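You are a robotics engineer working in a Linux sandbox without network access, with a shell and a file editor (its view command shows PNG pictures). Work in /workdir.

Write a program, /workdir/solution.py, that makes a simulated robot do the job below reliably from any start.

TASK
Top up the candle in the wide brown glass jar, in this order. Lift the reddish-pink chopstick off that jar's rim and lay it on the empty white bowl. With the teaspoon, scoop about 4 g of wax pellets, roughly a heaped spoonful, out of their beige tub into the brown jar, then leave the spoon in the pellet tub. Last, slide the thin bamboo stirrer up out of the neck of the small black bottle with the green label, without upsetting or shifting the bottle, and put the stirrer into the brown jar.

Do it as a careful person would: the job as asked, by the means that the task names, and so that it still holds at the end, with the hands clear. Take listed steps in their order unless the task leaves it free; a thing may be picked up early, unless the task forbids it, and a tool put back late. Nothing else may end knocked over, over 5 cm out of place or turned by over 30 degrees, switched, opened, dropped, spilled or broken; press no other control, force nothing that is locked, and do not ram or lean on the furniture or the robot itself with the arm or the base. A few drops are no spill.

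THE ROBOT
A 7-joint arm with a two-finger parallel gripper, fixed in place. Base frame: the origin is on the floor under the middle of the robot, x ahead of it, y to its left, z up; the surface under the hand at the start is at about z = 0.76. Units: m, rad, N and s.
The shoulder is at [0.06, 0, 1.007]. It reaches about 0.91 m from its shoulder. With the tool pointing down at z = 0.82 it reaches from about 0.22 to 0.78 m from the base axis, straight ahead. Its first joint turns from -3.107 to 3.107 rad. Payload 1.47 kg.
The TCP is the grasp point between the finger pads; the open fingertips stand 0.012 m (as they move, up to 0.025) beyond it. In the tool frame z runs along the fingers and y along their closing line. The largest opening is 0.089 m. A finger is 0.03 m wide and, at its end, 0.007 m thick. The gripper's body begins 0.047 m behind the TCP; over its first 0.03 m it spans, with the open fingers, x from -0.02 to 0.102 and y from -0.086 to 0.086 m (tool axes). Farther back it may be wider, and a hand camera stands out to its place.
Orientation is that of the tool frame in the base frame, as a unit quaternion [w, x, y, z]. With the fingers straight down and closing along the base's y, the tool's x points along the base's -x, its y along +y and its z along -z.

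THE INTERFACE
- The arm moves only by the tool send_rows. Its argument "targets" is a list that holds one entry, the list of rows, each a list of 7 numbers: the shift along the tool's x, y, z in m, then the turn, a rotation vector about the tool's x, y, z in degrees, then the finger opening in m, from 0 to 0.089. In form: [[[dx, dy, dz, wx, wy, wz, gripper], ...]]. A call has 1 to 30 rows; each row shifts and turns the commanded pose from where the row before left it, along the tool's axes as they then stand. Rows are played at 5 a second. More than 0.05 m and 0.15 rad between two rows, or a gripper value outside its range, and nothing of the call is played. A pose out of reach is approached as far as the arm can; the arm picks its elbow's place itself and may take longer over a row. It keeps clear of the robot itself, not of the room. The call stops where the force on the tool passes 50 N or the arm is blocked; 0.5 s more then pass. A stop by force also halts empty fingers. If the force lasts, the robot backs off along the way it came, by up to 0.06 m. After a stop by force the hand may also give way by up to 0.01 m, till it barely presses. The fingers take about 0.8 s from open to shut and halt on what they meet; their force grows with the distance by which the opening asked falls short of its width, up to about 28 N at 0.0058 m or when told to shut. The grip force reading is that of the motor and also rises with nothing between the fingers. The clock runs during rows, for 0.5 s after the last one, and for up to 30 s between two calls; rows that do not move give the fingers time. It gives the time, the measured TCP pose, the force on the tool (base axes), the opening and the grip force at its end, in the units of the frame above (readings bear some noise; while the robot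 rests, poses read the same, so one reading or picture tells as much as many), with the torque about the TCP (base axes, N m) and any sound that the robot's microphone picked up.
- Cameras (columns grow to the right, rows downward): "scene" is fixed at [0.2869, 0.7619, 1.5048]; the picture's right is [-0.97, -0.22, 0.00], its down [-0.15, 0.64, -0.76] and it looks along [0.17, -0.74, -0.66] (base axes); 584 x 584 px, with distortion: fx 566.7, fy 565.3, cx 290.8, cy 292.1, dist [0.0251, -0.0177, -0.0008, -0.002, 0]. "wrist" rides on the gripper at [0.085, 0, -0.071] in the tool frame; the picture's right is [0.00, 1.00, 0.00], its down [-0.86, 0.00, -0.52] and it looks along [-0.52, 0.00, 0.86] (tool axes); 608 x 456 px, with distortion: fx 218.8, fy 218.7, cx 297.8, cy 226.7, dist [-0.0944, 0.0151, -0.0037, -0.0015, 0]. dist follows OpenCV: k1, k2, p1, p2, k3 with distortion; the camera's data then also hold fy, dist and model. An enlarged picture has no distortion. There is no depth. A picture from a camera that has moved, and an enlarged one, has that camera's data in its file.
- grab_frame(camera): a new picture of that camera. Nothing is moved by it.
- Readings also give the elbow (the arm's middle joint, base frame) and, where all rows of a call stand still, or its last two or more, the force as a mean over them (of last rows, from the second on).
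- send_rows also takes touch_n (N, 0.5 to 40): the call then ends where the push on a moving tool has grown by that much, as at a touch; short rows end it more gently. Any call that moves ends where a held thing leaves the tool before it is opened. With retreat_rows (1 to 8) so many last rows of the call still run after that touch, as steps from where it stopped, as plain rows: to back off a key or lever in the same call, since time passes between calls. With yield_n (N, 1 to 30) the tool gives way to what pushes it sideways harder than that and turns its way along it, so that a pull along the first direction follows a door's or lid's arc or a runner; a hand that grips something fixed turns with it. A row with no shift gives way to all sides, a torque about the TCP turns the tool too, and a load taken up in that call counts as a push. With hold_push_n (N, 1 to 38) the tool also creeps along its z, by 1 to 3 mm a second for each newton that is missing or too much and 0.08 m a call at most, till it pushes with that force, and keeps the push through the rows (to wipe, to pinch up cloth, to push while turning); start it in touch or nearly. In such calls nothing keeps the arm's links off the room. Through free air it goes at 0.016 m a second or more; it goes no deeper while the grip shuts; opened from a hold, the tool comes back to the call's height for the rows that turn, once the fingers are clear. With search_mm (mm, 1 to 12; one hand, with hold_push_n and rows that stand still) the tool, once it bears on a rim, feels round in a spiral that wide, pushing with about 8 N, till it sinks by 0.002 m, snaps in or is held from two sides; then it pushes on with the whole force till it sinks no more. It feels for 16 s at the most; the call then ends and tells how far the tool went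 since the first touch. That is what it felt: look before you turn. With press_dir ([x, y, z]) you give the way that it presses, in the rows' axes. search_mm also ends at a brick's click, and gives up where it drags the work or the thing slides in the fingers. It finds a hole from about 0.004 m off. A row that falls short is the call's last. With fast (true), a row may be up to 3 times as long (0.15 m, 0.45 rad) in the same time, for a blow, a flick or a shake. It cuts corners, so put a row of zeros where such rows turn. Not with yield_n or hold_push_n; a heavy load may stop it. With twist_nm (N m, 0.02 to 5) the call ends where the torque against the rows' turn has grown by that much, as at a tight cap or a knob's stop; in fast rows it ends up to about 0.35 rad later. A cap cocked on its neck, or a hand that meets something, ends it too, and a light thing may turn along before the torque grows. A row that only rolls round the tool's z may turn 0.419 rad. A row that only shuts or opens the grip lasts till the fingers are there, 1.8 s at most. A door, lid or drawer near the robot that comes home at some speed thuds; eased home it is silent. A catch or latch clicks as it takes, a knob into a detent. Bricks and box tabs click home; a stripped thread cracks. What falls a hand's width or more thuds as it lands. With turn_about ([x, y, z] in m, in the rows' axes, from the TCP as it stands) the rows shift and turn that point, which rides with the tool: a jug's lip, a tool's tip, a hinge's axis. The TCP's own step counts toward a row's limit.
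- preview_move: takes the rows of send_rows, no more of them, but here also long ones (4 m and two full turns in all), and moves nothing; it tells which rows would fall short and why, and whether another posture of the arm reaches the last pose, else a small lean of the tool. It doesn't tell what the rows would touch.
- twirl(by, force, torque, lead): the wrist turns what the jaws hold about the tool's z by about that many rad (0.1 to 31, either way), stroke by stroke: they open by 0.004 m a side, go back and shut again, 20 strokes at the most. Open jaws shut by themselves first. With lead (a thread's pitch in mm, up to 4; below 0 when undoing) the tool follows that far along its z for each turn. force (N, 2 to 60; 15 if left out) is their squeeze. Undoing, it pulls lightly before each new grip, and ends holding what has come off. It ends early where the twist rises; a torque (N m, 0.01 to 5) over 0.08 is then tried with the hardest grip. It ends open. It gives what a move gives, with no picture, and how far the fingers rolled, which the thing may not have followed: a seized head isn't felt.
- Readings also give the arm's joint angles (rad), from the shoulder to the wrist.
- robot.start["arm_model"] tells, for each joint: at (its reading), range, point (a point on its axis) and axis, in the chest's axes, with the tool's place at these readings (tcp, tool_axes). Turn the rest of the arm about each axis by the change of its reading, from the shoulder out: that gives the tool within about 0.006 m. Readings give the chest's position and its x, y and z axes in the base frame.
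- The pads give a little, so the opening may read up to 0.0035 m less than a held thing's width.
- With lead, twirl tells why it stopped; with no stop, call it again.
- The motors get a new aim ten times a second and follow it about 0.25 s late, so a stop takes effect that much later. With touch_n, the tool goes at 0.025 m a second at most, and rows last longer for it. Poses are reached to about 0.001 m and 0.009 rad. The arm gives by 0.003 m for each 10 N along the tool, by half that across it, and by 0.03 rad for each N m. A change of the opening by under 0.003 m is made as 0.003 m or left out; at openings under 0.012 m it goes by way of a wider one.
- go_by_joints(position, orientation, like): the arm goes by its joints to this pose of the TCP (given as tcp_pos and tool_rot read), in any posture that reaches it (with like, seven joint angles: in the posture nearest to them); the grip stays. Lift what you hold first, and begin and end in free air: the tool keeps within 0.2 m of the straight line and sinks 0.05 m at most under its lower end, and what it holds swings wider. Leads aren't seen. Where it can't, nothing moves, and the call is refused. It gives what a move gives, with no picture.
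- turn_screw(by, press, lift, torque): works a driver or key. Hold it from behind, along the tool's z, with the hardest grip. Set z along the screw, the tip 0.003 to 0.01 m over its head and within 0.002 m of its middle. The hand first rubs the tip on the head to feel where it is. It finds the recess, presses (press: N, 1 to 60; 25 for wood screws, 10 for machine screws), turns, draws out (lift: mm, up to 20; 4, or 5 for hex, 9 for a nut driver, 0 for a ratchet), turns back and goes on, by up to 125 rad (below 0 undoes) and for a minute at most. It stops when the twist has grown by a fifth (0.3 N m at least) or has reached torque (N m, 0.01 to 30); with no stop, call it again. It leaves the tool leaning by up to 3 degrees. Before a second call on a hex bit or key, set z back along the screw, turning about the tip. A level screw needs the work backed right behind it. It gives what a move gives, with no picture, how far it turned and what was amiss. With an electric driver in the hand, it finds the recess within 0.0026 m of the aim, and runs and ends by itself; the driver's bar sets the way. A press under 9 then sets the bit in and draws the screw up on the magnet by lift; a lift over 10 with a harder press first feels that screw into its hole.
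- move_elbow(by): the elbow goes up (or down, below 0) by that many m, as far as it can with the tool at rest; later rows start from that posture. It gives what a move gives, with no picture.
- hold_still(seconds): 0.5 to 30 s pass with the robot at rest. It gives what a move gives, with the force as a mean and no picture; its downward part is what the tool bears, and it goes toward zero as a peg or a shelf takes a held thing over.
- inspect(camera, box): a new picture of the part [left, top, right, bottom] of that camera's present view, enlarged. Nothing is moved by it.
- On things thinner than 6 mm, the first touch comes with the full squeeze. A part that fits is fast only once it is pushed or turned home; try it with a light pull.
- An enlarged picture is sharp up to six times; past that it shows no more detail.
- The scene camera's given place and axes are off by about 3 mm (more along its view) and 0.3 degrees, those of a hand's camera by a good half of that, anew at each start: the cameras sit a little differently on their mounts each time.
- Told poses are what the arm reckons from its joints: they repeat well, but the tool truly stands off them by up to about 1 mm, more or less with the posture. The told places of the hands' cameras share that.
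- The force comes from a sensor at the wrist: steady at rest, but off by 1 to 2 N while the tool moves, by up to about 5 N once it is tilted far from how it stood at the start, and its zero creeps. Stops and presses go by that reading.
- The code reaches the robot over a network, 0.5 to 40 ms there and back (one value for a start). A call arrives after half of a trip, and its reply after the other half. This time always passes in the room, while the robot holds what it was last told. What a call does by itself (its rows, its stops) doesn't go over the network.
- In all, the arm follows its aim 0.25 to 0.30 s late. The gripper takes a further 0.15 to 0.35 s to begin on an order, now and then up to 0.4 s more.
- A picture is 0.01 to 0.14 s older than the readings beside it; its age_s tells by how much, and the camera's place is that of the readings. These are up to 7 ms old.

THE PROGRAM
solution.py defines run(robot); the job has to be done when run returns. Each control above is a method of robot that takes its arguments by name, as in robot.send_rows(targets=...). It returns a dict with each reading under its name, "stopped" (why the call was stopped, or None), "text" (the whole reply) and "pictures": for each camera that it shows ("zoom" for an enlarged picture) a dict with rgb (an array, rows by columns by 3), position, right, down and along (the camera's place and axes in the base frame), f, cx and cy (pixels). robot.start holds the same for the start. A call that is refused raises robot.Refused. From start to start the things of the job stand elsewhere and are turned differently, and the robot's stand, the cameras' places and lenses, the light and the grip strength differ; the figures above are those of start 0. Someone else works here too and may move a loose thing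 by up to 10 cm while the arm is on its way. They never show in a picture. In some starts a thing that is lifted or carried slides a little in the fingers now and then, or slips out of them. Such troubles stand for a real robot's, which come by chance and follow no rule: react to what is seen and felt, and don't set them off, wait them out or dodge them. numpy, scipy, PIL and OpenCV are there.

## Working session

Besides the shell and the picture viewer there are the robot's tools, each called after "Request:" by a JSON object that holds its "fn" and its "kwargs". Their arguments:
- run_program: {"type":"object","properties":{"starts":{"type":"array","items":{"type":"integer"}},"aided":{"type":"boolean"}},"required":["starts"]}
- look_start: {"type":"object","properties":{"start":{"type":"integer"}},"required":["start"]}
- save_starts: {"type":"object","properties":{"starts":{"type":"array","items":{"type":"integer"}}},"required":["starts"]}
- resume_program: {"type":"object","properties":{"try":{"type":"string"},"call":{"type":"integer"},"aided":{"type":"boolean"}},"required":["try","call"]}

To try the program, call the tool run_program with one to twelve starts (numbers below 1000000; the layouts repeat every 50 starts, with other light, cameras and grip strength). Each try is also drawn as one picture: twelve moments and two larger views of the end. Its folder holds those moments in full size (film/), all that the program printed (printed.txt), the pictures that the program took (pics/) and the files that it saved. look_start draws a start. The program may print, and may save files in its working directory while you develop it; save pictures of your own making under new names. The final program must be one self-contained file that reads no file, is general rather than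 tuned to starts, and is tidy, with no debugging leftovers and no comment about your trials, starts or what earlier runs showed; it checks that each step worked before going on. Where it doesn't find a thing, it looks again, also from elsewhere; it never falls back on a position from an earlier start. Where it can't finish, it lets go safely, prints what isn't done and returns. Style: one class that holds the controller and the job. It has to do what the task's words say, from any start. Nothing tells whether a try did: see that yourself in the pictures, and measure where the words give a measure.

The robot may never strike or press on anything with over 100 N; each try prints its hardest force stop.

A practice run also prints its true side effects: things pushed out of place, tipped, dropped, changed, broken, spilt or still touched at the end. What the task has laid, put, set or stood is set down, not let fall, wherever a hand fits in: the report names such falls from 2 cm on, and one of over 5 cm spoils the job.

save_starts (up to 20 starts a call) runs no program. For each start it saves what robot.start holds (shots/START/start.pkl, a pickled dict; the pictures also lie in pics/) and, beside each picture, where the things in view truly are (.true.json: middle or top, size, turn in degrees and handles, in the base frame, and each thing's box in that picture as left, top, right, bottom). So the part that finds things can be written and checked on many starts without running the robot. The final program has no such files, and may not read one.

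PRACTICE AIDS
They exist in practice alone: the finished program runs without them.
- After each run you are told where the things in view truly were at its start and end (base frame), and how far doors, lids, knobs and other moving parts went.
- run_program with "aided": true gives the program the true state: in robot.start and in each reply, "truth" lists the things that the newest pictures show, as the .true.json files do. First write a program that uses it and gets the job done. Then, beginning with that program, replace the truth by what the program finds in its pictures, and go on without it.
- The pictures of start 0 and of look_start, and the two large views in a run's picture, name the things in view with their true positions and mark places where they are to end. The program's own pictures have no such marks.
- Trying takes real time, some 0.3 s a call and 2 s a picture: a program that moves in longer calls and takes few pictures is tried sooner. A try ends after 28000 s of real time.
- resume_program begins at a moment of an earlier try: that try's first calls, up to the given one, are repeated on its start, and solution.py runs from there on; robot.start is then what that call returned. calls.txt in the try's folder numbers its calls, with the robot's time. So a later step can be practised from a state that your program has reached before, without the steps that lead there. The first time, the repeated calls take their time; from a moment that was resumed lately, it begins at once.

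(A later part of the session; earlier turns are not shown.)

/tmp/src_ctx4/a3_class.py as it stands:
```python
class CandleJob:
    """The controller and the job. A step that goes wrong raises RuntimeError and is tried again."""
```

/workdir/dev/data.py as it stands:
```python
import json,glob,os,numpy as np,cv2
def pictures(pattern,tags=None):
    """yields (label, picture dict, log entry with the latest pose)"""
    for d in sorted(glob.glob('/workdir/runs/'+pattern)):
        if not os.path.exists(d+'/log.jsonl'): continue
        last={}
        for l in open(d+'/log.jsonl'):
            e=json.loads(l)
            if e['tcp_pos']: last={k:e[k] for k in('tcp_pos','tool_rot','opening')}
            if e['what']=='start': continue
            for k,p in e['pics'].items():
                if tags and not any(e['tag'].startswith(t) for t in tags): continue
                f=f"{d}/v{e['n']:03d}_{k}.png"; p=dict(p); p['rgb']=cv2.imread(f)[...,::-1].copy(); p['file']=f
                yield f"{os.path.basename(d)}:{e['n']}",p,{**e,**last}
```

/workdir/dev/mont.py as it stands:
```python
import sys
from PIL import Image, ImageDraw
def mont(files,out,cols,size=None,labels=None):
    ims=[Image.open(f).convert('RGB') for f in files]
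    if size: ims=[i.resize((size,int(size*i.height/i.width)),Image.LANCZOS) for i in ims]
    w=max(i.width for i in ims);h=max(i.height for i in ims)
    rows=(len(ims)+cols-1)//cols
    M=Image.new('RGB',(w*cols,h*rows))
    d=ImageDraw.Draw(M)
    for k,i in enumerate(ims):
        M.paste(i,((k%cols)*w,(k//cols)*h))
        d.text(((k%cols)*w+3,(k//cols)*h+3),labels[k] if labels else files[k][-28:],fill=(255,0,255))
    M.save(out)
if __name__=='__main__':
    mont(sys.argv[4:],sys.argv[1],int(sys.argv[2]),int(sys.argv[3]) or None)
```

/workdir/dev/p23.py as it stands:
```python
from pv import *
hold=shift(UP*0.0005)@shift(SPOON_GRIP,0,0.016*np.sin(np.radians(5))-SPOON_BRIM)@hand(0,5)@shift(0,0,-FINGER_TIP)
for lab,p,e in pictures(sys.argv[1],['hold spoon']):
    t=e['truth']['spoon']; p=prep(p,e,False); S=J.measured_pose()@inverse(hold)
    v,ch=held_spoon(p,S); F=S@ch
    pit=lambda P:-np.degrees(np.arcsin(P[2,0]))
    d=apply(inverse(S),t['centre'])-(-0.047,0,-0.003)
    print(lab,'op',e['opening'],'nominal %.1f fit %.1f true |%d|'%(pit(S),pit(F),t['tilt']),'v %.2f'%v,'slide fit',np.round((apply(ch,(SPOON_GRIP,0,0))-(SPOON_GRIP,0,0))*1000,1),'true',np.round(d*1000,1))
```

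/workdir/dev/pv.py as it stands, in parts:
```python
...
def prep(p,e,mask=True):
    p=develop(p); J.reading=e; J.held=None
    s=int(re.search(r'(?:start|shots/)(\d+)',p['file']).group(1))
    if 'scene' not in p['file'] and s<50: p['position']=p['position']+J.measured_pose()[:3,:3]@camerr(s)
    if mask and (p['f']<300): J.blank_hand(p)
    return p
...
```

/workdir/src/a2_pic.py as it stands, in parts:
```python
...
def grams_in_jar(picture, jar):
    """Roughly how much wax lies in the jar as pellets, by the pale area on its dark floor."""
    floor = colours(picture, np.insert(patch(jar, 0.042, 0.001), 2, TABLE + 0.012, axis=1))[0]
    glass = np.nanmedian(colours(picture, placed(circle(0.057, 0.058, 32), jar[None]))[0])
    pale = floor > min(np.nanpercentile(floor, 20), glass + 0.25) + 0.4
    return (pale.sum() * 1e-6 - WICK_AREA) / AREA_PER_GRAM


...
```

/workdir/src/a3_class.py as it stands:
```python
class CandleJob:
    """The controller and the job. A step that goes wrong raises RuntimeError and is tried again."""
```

Request:
{"fn": "run_program", "kwargs": {"starts": [14,18,19,20,21,22,23,24], "aided": true}}

```text
start 14: the program ran to its end; ended at 192 s after 127 calls; force stops 0; side effects: none; picture: runs/019_start14/film.png
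truly, at the start (base frame, m): rosewood chopstick middle [0.284, 0.652, 0.843], turned 168.0 degrees; weighing bowl middle [0.462, 0.542, 0.788], turned -14.0 degrees; teaspoon middle [0.104, 0.348, 0.767], turned 117.0 degrees; wax pellet tub middle [0.253, 0.428, 0.804], turned -55.0 degrees; amber candle jar middle [0.307, 0.659, 0.817], turned 0.0 degrees; bamboo stirrer middle [0.085, 0.812, 0.838], turned 168.0 degrees; oil bottle middle [0.079, 0.813, 0.79], turned -12.0 degrees
truly, at the end (base frame, m): rosewood chopstick middle [0.46, 0.526, 0.82], turned -105.0 degrees; weighing bowl middle [0.462, 0.542, 0.788], turned -14.0 degrees; teaspoon middle [0.244, 0.406, 0.84], turned 69.0 degrees; wax pellet tub middle [0.254, 0.428, 0.804], turned -55.0 degrees; amber candle jar middle [0.307, 0.659, 0.817], turned 0.0 degrees; bamboo stirrer middle [0.31, 0.671, 0.812], turned -171.0 degrees; oil bottle middle [0.08, 0.813, 0.79], turned -12.0 degrees; rose petal middle [0.201, 0.612, 0.763], turned 101.0 degrees; rose petal middle [0.196, 0.579, 0.763], turned 98.0 degrees; rose petal middle [0.195, 0.621, 0.763], turned 10.0 degrees; rose petal middle [0.202, 0.637, 0.763], turned 33.0 degrees; rose petal middle [0.242, 0.671, 0.762], turned 97.0 degrees; rose petal middle [0.182, 0.594, 0.763], turned 96.0 degrees; rose bud middle [0.225, 0.701, 0.765], turned 11.0 degrees; rose bud middle [0.238, 0.71, 0.765], turned 12.0 degrees; rose bud middle [0.214, 0.706, 0.766], turned -165.0 degrees
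   [80] slid [2.300e-03 6.375e+00]
The job is done.
g2.13 lean0.91 lean0.81 calls 127 cpu 11

start 18: the program ran to its end; ended at 276 s after 199 calls; force stops 0; side effects: none; picture: runs/019_start18/film.png
truly, at the start (base frame, m): rosewood chopstick middle [0.284, 0.652, 0.843], turned 168.0 degrees; weighing bowl middle [0.465, 0.532, 0.788], turned -89.0 degrees; teaspoon middle [0.228, 0.49, 0.767], turned 166.0 degrees; wax pellet tub middle [0.377, 0.341, 0.804], turned 116.0 degrees; amber candle jar middle [0.307, 0.659, 0.817], turned 0.0 degrees; bamboo stirrer middle [0.085, 0.812, 0.838], turned 168.0 degrees; oil bottle middle [0.079, 0.813, 0.79], turned -12.0 degrees; rose petal middle [0.196, 0.579, 0.763], turned 98.0 degrees; rose petal middle [0.109, 0.674, 0.763], turned -12.0 degrees; rose petal middle [0.202, 0.637, 0.763], turned 33.0 degrees; star anise middle [0.09, 0.694, 0.765], turned -12.0 degrees; star anise middle [0.107, 0.704, 0.768], turned 31.0 degrees; star anise middle [0.082, 0.707, 0.765], turned -16.0 degrees; star anise middle [0.068, 0.708, 0.767], turned 17.0 degrees; star anise middle [0.091, 0.718, 0.768], turned -9.0 degrees; star anise middle [0.104, 0.715, 0.764], turned -13.0 degrees
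truly, at the end (base frame, m): rosewood chopstick middle [0.462, 0.518, 0.82], turned -105.0 degrees; weighing bowl middle [0.465, 0.532, 0.788], turned -89.0 degrees; teaspoon middle [0.37, 0.319, 0.84], turned 68.0 degrees; wax pellet tub middle [0.377, 0.341, 0.804], turned 116.0 degrees; amber candle jar middle [0.307, 0.659, 0.817], turned 0.0 degrees; bamboo stirrer middle [0.311, 0.671, 0.812], turned -174.0 degrees; oil bottle middle [0.079, 0.813, 0.79], turned -12.0 degrees; rose petal middle [0.201, 0.612, 0.763], turned 101.0 degrees; rose petal middle [0.196, 0.579, 0.763], turned 98.0 degrees; rose petal middle [0.195, 0.621, 0.763], turned 10.0 degrees; rose petal middle [0.202, 0.637, 0.763], turned 33.0 degrees; rose petal middle [0.182, 0.594, 0.763], turned 96.0 degrees; rose bud middle [0.225, 0.701, 0.765], turned 11.0 degrees; rose bud middle [0.238, 0.71, 0.765], turned 12.0 degrees; rose bud middle [0.214, 0.706, 0.766], turned -165.0 degrees; dark chopstick middle [0.262, 0.841, 0.851], turned 135.0 degrees
Trying to spoon the pellets into the jar: the spoon was moved.
   [62] levelling
   [78] MOVED spoon [0.228, 0.49, 0.767] 166.0 -> [0.202, 0.547, 0.767] 163.0 tilt 18 tcp [0.2347, 0.4883, 0.7991]
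Trying to spoon the pellets into the jar: the spoon was moved.
   [90] find spoon 4 calls err [ 7.6 -0.4]
   [90] levelling
   [120] has_moved tub [-4.  2.]
   [126] has_moved tub [ 5. -3.]
   [131] slid [1.90e-03 3.75e+00]
   [152] slid [1.700e-03 5.625e+00]
The job is done.
g1.98 lean0.51 lean0.81 calls 199 cpu 16

start 19: the program ran to its end; ended at 256 s after 185 calls; force stops 0; side effects: none; picture: runs/019_start19/film.png
truly, at the start (base frame, m): rosewood chopstick middle [0.652, -0.234, 0.843], turned 77.0 degrees; weighing bowl middle [0.617, -0.419, 0.788], turned -115.0 degrees; teaspoon middle [0.352, 0.047, 0.767], turned 0.0 degrees; wax pellet tub middle [0.475, -0.177, 0.804], turned 107.0 degrees; amber candle jar middle [0.659, -0.257, 0.817], turned -90.0 degrees; bamboo stirrer middle [0.812, -0.036, 0.838], turned 78.0 degrees; oil bottle middle [0.813, -0.03, 0.79], turned -102.0 degrees; lighter key middle [0.575, 0.312, 0.78], slid to -0.0 (shut 0.0, open 0.004); rose petal middle [0.674, -0.059, 0.763], turned -102.0 degrees
truly, at the end (base frame, m): rosewood chopstick middle [0.606, -0.42, 0.82], turned -180.0 degrees; weighing bowl middle [0.617, -0.419, 0.788], turned -115.0 degrees; teaspoon middle [0.456, -0.169, 0.838], turned -23.0 degrees; wax pellet tub middle [0.475, -0.177, 0.804], turned 107.0 degrees; amber candle jar middle [0.659, -0.257, 0.817], turned -90.0 degrees; bamboo stirrer middle [0.661, -0.246, 0.813], turned -149.0 degrees; oil bottle middle [0.813, -0.03, 0.79], turned -102.0 degrees; rose petal middle [0.612, -0.151, 0.763], turned 11.0 degrees; rose petal middle [0.579, -0.146, 0.763], turned 8.0 degrees; rose petal middle [0.621, -0.146, 0.763], turned -80.0 degrees; rose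 petal middle [0.637, -0.152, 0.763], turned -57.0 degrees; rose petal middle [0.594, -0.133, 0.763], turned 6.0 degrees; rose bud middle [0.701, -0.176, 0.765], turned -79.0 degrees; rose bud middle [0.71, -0.188, 0.765], turned -78.0 degrees; rose bud middle [0.706, -0.165, 0.766], turned 105.0 degrees; dark chopstick middle [0.841, -0.212, 0.851], turned 45.0 degrees
truly, parts that move: lighter key slides from 0 (shut) to 4 (open) mm: -0 at the start, -0 to -0 on the way, -0 at the end; right table drawer slides from 0 (shut) to 320 (open) mm: 0 at the start, 0 to 0 on the way, 0 at the end
   [58] stopped: stopped in row 6: the held thing left the tool; the commanded pose is now the measured one
Trying to spoon the pellets into the jar: the spoon slipped out of the fingers.
   [67] levelling
   [69] go_by_joints refused: it found no way there; nothing moved
   [97] slid [1.300e-03 3.125e+00]
   [118] slid [1.400e-03 3.875e+00]
   [155] has_moved jar [-5. -3.]
   [158] has_moved jar [6. 3.]
   [165] has_moved jar [-1.  0.]
   [172] has_moved jar [-0.  0.]
The job is done.
g1.93 lean0.88 lean0.93 calls 185 cpu 14

start 20: the program ran to its end; ended at 237 s after 161 calls; force stops 0; side effects: none; picture: runs/019_start20/film.png
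truly, at the start (base frame, m): rosewood chopstick middle [0.473, -0.45, 0.843], turned 33.0 degrees; weighing bowl middle [0.422, -0.689, 0.788], turned -92.0 degrees; teaspoon middle [0.504, 0.019, 0.767], turned -127.0 degrees; wax pellet tub middle [0.178, -0.337, 0.804], turned -79.0 degrees; amber candle jar middle [0.461, -0.471, 0.817], turned -135.0 degrees; bamboo stirrer middle [0.726, -0.422, 0.838], turned 33.0 degrees; oil bottle middle [0.731, -0.419, 0.79], turned -147.0 degrees
truly, at the end (base frame, m): rosewood chopstick middle [0.412, -0.68, 0.82], turned 135.0 degrees; weighing bowl middle [0.422, -0.689, 0.788], turned -92.0 degrees; teaspoon middle [0.166, -0.321, 0.839], turned -51.0 degrees; wax pellet tub middle [0.178, -0.337, 0.804], turned -79.0 degrees; amber candle jar middle [0.461, -0.471, 0.817], turned -135.0 degrees; bamboo stirrer middle [0.452, -0.48, 0.814], turned 107.0 degrees; oil bottle middle [0.731, -0.419, 0.79], turned -147.0 degrees; rose petal middle [0.503, -0.362, 0.763], turned -34.0 degrees; rose petal middle [0.483, -0.336, 0.763], turned -37.0 degrees; rose petal middle [0.513, -0.365, 0.763], turned -125.0 degrees; rose petal middle [0.52, -0.381, 0.763], turned -102.0 degrees; rose petal middle [0.503, -0.337, 0.763], turned -39.0 degrees; rose bud middle [0.549, -0.443, 0.765], turned -124.0 degrees; rose bud middle [0.546, -0.458, 0.765], turned -123.0 degrees; rose bud middle [0.56, -0.438, 0.766], turned 60.0 degrees; dark chopstick middle [0.622, -0.568, 0.851], turned 0.0 degrees
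truly, parts that move: lighter key slides from 0 (shut) to 4 (open) mm: -0 at the start, -0 to -0 on the way, -0 at the end; kitchen scale tare button slides from 0 (shut) to 2 (open) mm: -0 at the start, -0 to -0 on the way, -0 at the end
   [4] go_by_joints refused: it found no way there; nothing moved
   [44] go_by_joints refused: it found no way there; nothing moved
   [54] MOVED spoon [0.504, 0.019, 0.767] -127.0 -> [0.586, 0.014, 0.767] -130.0 tilt 13 tcp [0.5091, 0.0253, 0.8012]
Trying to spoon the pellets into the jar: the spoon was moved.
   [61] go_by_joints refused: it found no way there; nothing moved
   [67] levelling
   [112] slid [1.6e-03 9.0e+00]
   [122] go_by_joints refused: it found no way there; nothing moved
   [125] go_by_joints refused: it found no way there; nothing moved
The job is done.
g1.67 lean0.53 lean0.98 calls 161 cpu 14

start 21: the program ran to its end; ended at 335 s after 257 calls; force stops 0; side effects: none; picture: runs/019_start21/film.png
truly, at the start (base frame, m): rosewood chopstick middle [0.652, -0.184, 0.843], turned 77.0 degrees; weighing bowl middle [0.709, -0.389, 0.788], turned -57.0 degrees; teaspoon middle [0.41, 0.164, 0.767], turned -53.0 degrees; wax pellet tub middle [0.351, -0.246, 0.804], turned -117.0 degrees; amber candle jar middle [0.659, -0.207, 0.817], turned -90.0 degrees; bamboo stirrer middle [0.812, 0.014, 0.838], turned 78.0 degrees; oil bottle middle [0.813, 0.02, 0.79], turned -102.0 degrees; rose petal middle [0.579, -0.096, 0.763], turned 8.0 degrees; rose petal middle [0.612, -0.101, 0.763], turned 11.0 degrees; rose petal middle [0.621, -0.096, 0.763], turned -80.0 degrees; rose petal middle [0.637, -0.102, 0.763], turned -57.0 degrees
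truly, at the end (base frame, m): rosewood chopstick middle [0.697, -0.387, 0.82], turned 165.0 degrees; weighing bowl middle [0.709, -0.389, 0.788], turned -58.0 degrees; teaspoon middle [0.33, -0.237, 0.838], turned -22.0 degrees; wax pellet tub middle [0.351, -0.246, 0.804], turned -117.0 degrees; amber candle jar middle [0.659, -0.207, 0.817], turned -90.0 degrees; bamboo stirrer middle [0.658, -0.195, 0.812], turned -150.0 degrees; oil bottle middle [0.813, 0.02, 0.79], turned -102.0 degrees; rose petal middle [0.612, -0.101, 0.763], turned 11.0 degrees; rose petal middle [0.579, -0.096, 0.763], turned 8.0 degrees; rose petal middle [0.621, -0.096, 0.763], turned -80.0 degrees; rose petal middle [0.637, -0.102, 0.763], turned -57.0 degrees; rose petal middle [0.594, -0.083, 0.763], turned 6.0 degrees; rose bud middle [0.701, -0.126, 0.765], turned -79.0 degrees; rose bud middle [0.71, -0.138, 0.765], turned -78.0 degrees; rose bud middle [0.706, -0.115, 0.766], turned 105.0 degrees; dark chopstick middle [0.841, -0.162, 0.851], turned 45.0 degrees
truly, parts that move: lighter key slides from 0 (shut) to 4 (open) mm: -0 at the start, -0 to -0 on the way, -0 at the end; kitchen scale tare button slides from 0 (shut) to 2 (open) mm: -0 at the start, -0 to -0 on the way, -0 at the end
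   [3] go_by_joints refused: it found no way there; nothing moved
   [44] go_by_joints refused: it found no way there; nothing moved
   [56] MOVED spoon [0.41, 0.164, 0.767] -53.0 -> [0.464, 0.18, 0.767] -48.0 tilt 13 tcp [0.4058, 0.1692, 0.7998]
Trying to spoon the pellets into the jar: the spoon was moved.
   [63] go_by_joints refused: it found no way there; nothing moved
   [69] levelling
   [98] slid [3.20e-03 6.75e+00]
Trying to spoon the pellets into the jar: too few pellets show in the jar.
   [128] has_moved tub [-1.  1.]
   [132] slid [2.9000e-03 1.2375e+01]
   [134] go_by_joints refused: it found no way there; nothing moved
   [135] go_by_joints refused: it found no way there; nothing moved
   [155] slid [1.200e-03 1.025e+01]
   [158] slid [2.4000e-03 1.0875e+01]
   [166] has_moved tub [1. 0.]
   [169] slid [3.0000e-03 1.1375e+01]
   [172] slid [3.2000e-03 1.0875e+01]
Trying to leave the spoon in the tub: the spoon couldn't be lined up with the tub.
   [176] slid [3.2e-03 1.5e+01]
   [179] slid [1.400e-03 2.275e+01]
   [187] has_moved tub [-0. -0.]
   [190] slid [3.2000e-03 1.5875e+01]
   [193] slid [1.300e-03 1.425e+01]
Trying to leave the spoon in the tub: the spoon couldn't be lined up with the tub.
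   [197] slid [2.5000e-03 1.6875e+01]
   [200] slid [2.9000e-03 1.7375e+01]
   [203] slid [2.8000e-03 1.4625e+01]
   [206] slid [5.0000e-04 1.1625e+01]
   [216] go_by_joints refused: it found no way there; nothing moved
   [219] go_by_joints refused: it found no way there; nothing moved
The job is done.
g1.02 g1.00 g3.87 lean0.29 lean0.85 lean0.93 calls 257 cpu 18

start 22: the program ran to its end; ended at 194 s after 124 calls; force stops 0; side effects: none; picture: runs/019_start22/film.png
truly, at the start (base frame, m): rosewood chopstick middle [0.602, -0.134, 0.843], turned 77.0 degrees; weighing bowl middle [0.714, -0.328, 0.788], turned 98.0 degrees; teaspoon middle [0.396, 0.104, 0.767], turned -45.0 degrees; wax pellet tub middle [0.377, -0.304, 0.804], turned -37.0 degrees; amber candle jar middle [0.609, -0.157, 0.817], turned -90.0 degrees; bamboo stirrer middle [0.762, 0.064, 0.838], turned 78.0 degrees; oil bottle middle [0.763, 0.07, 0.79], turned -102.0 degrees; lighter key middle [0.525, 0.412, 0.78], slid to -0.0 (shut 0.0, open 0.004); wicked jar middle [0.64, 0.39, 0.816], turned -90.0 degrees; candle lighter middle [0.525, 0.387, 0.769], turned -90.0 degrees; rose candle middle [0.705, 0.218, 0.801], turned -82.0 degrees
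truly, at the end (base frame, m): rosewood chopstick middle [0.7, -0.333, 0.82], turned -165.0 degrees; weighing bowl middle [0.714, -0.328, 0.788], turned 98.0 degrees; teaspoon middle [0.357, -0.3, 0.839], turned -17.0 degrees; wax pellet tub middle [0.378, -0.307, 0.804], turned -37.0 degrees; amber candle jar middle [0.609, -0.157, 0.817], turned -90.0 degrees; bamboo stirrer middle [0.621, -0.159, 0.812], turned 101.0 degrees; oil bottle middle [0.763, 0.071, 0.79], turned -102.0 degrees; rose petal middle [0.562, -0.051, 0.763], turned 11.0 degrees; rose petal middle [0.529, -0.046, 0.763], turned 8.0 degrees; rose petal middle [0.571, -0.045, 0.763], turned -80.0 degrees; rose petal middle [0.587, -0.052, 0.763], turned -57.0 degrees; rose petal middle [0.544, -0.032, 0.763], turned 6.0 degrees; rose bud middle [0.651, -0.076, 0.765], turned -79.0 degrees; rose bud middle [0.66, -0.088, 0.765], turned -78.0 degrees; rose bud middle [0.656, -0.065, 0.766], turned 105.0 degrees; dark chopstick middle [0.791, -0.112, 0.851], turned 45.0 degrees
truly, parts that move: lighter key slides from 0 (shut) to 4 (open) mm: -0 at the start, -0 to -0 on the way, -0 at the end
The job is done.
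g2.22 lean0.86 lean0.90 calls 124 cpu 11

start 23: the program ran to its end; ended at 197 s after 127 calls; force stops 0; side effects: none; picture: runs/019_start23/film.png
truly, at the start (base frame, m): rosewood chopstick middle [0.284, 0.652, 0.843], turned 168.0 degrees; weighing bowl middle [0.49, 0.685, 0.788], turned -120.0 degrees; teaspoon middle [0.285, 0.313, 0.767], turned 160.0 degrees; wax pellet tub middle [0.089, 0.403, 0.804], turned 146.0 degrees; amber candle jar middle [0.307, 0.659, 0.817], turned 0.0 degrees; bamboo stirrer middle [0.085, 0.812, 0.838], turned 168.0 degrees; oil bottle middle [0.079, 0.813, 0.79], turned -12.0 degrees; rose petal middle [0.196, 0.579, 0.763], turned 98.0 degrees; rose petal middle [0.201, 0.612, 0.763], turned 101.0 degrees; rose petal middle [0.195, 0.621, 0.763], turned 10.0 degrees; rose petal middle [0.109, 0.674, 0.763], turned -12.0 degrees; rose petal middle [0.202, 0.637, 0.763], turned 33.0 degrees; star anise middle [0.09, 0.694, 0.765], turned -12.0 degrees; star anise middle [0.107, 0.704, 0.768], turned 31.0 degrees; star anise middle [0.082, 0.707, 0.765], turned -16.0 degrees; star anise middle [0.068, 0.708, 0.767], turned 17.0 degrees
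truly, at the end (base frame, m): rosewood chopstick middle [0.493, 0.671, 0.82], turned -75.0 degrees; weighing bowl middle [0.49, 0.685, 0.788], turned -120.0 degrees; teaspoon middle [0.082, 0.385, 0.839], turned 68.0 degrees; wax pellet tub middle [0.091, 0.404, 0.804], turned 146.0 degrees; amber candle jar middle [0.307, 0.659, 0.817], turned 0.0 degrees; bamboo stirrer middle [0.311, 0.672, 0.812], turned -176.0 degrees; oil bottle middle [0.08, 0.813, 0.79], turned -12.0 degrees; rose petal middle [0.201, 0.612, 0.763], turned 101.0 degrees; rose petal middle [0.196, 0.579, 0.763], turned 98.0 degrees; rose petal middle [0.195, 0.621, 0.763], turned 10.0 degrees; rose petal middle [0.202, 0.637, 0.763], turned 33.0 degrees; rose petal middle [0.182, 0.594, 0.763], turned 96.0 degrees; rose bud middle [0.225, 0.701, 0.765], turned 11.0 degrees; rose bud middle [0.238, 0.71, 0.765], turned 12.0 degrees; rose bud middle [0.214, 0.706, 0.766], turned -165.0 degrees; dark chopstick middle [0.262, 0.841, 0.851], turned 135.0 degrees
   [80] slid [2.50e-03 3.25e+00]
The job is done.
g2.43 lean0.91 lean0.95 calls 127 cpu 12

start 24: the program ran to its end; ended at 279 s after 177 calls; force stops 0; side effects: none; picture: runs/019_start24/film.png
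truly, at the start (base frame, m): rosewood chopstick middle [0.234, 0.702, 0.843], turned 168.0 degrees; weighing bowl middle [0.421, 0.674, 0.788], turned 94.0 degrees; teaspoon middle [0.129, 0.385, 0.767], turned 37.0 degrees; wax pellet tub middle [0.313, 0.438, 0.804], turned 40.0 degrees; amber candle jar middle [0.257, 0.709, 0.817], turned 0.0 degrees; bamboo stirrer middle [0.035, 0.862, 0.838], turned 168.0 degrees; oil bottle middle [0.029, 0.863, 0.79], turned -12.0 degrees; lighter key middle [-0.312, 0.625, 0.78], slid to -0.0 (shut 0.0, open 0.004); candle lighter middle [-0.287, 0.625, 0.769], turned 0.0 degrees
truly, at the end (base frame, m): rosewood chopstick middle [0.421, 0.664, 0.82], turned -90.0 degrees; weighing bowl middle [0.421, 0.674, 0.788], turned 94.0 degrees; teaspoon middle [0.309, 0.422, 0.838], turned 74.0 degrees; wax pellet tub middle [0.314, 0.438, 0.804], turned 40.0 degrees; amber candle jar middle [0.257, 0.709, 0.817], turned 0.0 degrees; bamboo stirrer middle [0.264, 0.705, 0.811], turned -147.0 degrees; oil bottle middle [0.029, 0.863, 0.79], turned -12.0 degrees; rose petal middle [0.151, 0.662, 0.763], turned 101.0 degrees; rose petal middle [0.146, 0.629, 0.763], turned 98.0 degrees; rose petal middle [0.192, 0.721, 0.762], turned 97.0 degrees; rose petal middle [0.145, 0.671, 0.763], turned 10.0 degrees; rose petal middle [0.152, 0.687, 0.763], turned 33.0 degrees; rose petal middle [0.132, 0.644, 0.763], turned 96.0 degrees; rose bud middle [0.175, 0.751, 0.765], turned 11.0 degrees; rose bud middle [0.188, 0.76, 0.765], turned 12.0 degrees; rose bud middle [0.164, 0.756, 0.766], turned -165.0 degrees
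truly, parts that move: lighter key slides from 0 (shut) to 4 (open) mm: -0 at the start, -0 to -0 on the way, -0 at the end
   [12] find chopstick 4 calls err [-5.4  1.5 -0.4]
   [58] stopped: stopped in row 5: the held thing left the tool; the commanded pose is now the measured one
Trying to spoon the pellets into the jar: the spoon slipped out of the fingers.
   [67] levelling
Trying to spoon the pellets into the jar: too few pellets show in the jar.
   [149] go_by_joints refused: it found no way there; nothing moved
The job is done.
g1.44 g1.22 g1.89 lean0.88 lean0.94 calls 177 cpu 14
```

```bash
cd /workdir; cat > dev/p27.py <<'E'
from pv import *
from mont import mont
out={};fs=[]
for lab,p,e in pictures(sys.argv[1],['find jar','grams']):
    if p['f']>300 or e['n']<70: continue
    c=np.array(e['truth']['jar']['centre'][:2]); f=p['file']; p=prep(p,e)
    out.setdefault(lab.split(':')[0][4:],[]).append('%s %.1f'%(e['tag'][0],grams_in_jar(p,c)))
    if e['tag']=='grams': fs.append(f)
print(out); mont(fs[:2]+fs[-3:-1],'m1.png',2,608)
E
cd dev; OMP_NUM_THREADS=1 python3 p27.py '019*'
```

```text
{'start14': ['g 3.1', 'f 3.4', 'f 5.1'], 'start18': ['f -0.0', 'g 4.1', 'f 3.9', 'f 7.0'], 'start19': ['g 4.2', 'f 4.4', 'f 4.7', 'f 4.1', 'f 23.1'], 'start20': ['g 3.7', 'f 4.0', 'f 17.1'], 'start21': ['g 3.7', 'g 3.7', 'g 5.5', 'f 5.8', 'f 7.8'], 'start22': ['g 3.5', 'f 3.8', 'f 6.0'], 'start23': ['g 4.7', 'f 4.9', 'f 7.9'], 'start24': ['g 3.5', 'g 3.3', 'g 4.5', 'f 4.6', 'f 6.2']}
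```

View /workdir/dev/m1.png

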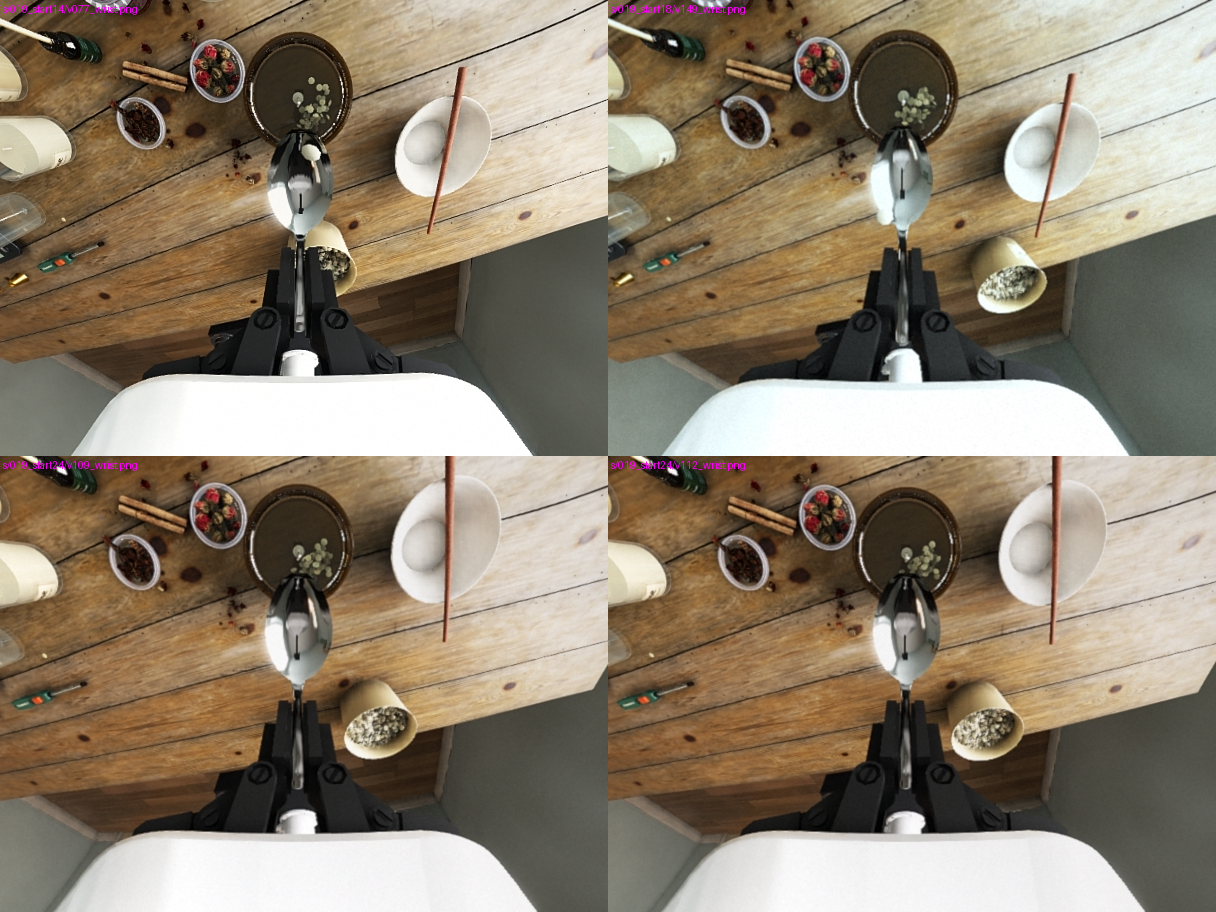

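```bash
cd /workdir; cd dev; OMP_NUM_THREADS=1 python3 p23.py '019_start21' | cut -c1-110; cd ..; python3 - <<'E'
import sys; sys.path.insert(0,'dev')
from mont import mont
from data import *
A=[p['file'] for l,p,e in pictures('019_start21',['hold spoon']) if e['n'] in(132,169,197)]
B=[(p['file']) for l,p,e in pictures('019_start19',['moved jar']) if e['n']>150]
print(B)
mont(A+B[:1]+B[2:4],'dev/m1.png',3,500)
E
```

```text
019_start21:93 op 0.0072 nominal 0.2 fit -0.5 true |4| v 0.67 slide fit [-0.2 -0.9  0. ] true [ 0.2 -0.5  0.5]
019_start21:98 op 0.0072 nominal 0.0 fit 6.4 true |4| v 0.27 slide fit [ 1.1 -1.   0. ] true [ 0.2 -0.1 -0.5]
019_start21:103 op 0.0072 nominal -7.0 fit 1.7 true |3| v 0.37 slide fit [ 1.3 -0.9  0. ] true [ 0.3 -0.7 -1.2
019_start21:123 op 0.0067 nominal -6.8 fit 10.8 true |6| v 0.25 slide fit [ 0.1 -0.5  0. ] true [-1.   0.5 -1.
019_start21:132 op 0.0067 nominal -7.0 fit 12.0 true |10| v 0.34 slide fit [ 0.2 -0.5  0. ] true [-1.6  0.1 -1
019_start21:139 op 0.0067 nominal -19.0 fit -0.4 true |4| v 0.32 slide fit [ 0.9 -0.6  0. ] true [-1.3 -0.2 -1
019_start21:155 op 0.0067 nominal -18.9 fit -2.3 true |9| v 0.25 slide fit [-7.9 -0.9  0. ] true [-5.8  0.5 -1
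019_start21:158 op 0.0067 nominal -29.2 fit -11.6 true |4| v 0.33 slide fit [-2.3 -0.5  0. ] true [-5.5  0.4 -
019_start21:161 op 0.0067 nominal -18.8 fit -15.1 true |9| v 0.26 slide fit [-8.9  0.6  0. ] true [-5.9  0.9 -
019_start21:169 op 0.0067 nominal -18.6 fit -12.3 true |9| v 0.26 slide fit [ 4.8 -0.5  0. ] true [-5.5  0.2 -
019_start21:172 op 0.0067 nominal -29.6 fit -11.4 true |4| v 0.28 slide fit [-2.7 -0.6  0. ] true [-6.1  1.  -
019_start21:176 op 0.0067 nominal -19.2 fit -14.4 true |8| v 0.28 slide fit [ 3.8 -0.8  0. ] true [-6.   0.1 -
019_start21:179 op 0.0067 nominal -4.1 fit -18.6 true |23| v 0.22 slide fit [ 8.5 -0.9  0. ] true [-5.8  0.3 -
019_start21:182 op 0.0067 nominal -26.5 fit -14.3 true |3| v 0.27 slide fit [-0.5 -0.6  0. ] true [-5.8 -0.1 -
019_start21:190 op 0.0067 nominal -26.9 fit -14.3 true |3| v 0.28 slide fit [-1.2 -0.6  0. ] true [-6.2  0.4 -
019_start21:193 op 0.0067 nominal -10.9 fit -23.0 true |16| v 0.22 slide fit [10.1 -1.5  0. ] true [-6.5  0.4 
019_start21:197 op 0.0067 nominal -24.8 fit -12.2 true |4| v 0.29 slide fit [-1.2 -0.6  0. ] true [-5.8  0.1 -
019_start21:200 op 0.0067 nominal -8.5 fit 10.2 true |19| v 0.24 slide fit [-7.2 -0.8  0. ] true [-5.7  0.2 -1
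019_start21:203 op 0.0067 nominal -25.9 fit -10.9 true |3| v 0.29 slide fit [-1.4 -0.9  0. ] true [-5.8  0.1 -
019_start21:206 op 0.0067 nominal -11.0 fit -17.5 true |16| v 0.22 slide fit [10.3  0.9  0. ] true [-5.7  0.3 
019_start21:209 op 0.0067 nominal -22.6 fit -6.6 true |5| v 0.26 slide fit [-1.9 -0.7  0. ] true [-5.7  0.1 -1
['/workdir/runs/019_start19/v155_wrist.png', '/workdir/runs/019_start19/v158_wrist.png', '/workdir/runs/019_start19/v161_wrist.png', '/workdir/runs/019_start19/v163_wrist.png', '/workdir/runs/019_start19/v168_wrist.png', '/workdir/runs/019_start19/v170_wrist.png', '/workdir/runs/019_start19/v175_wrist.png']
```

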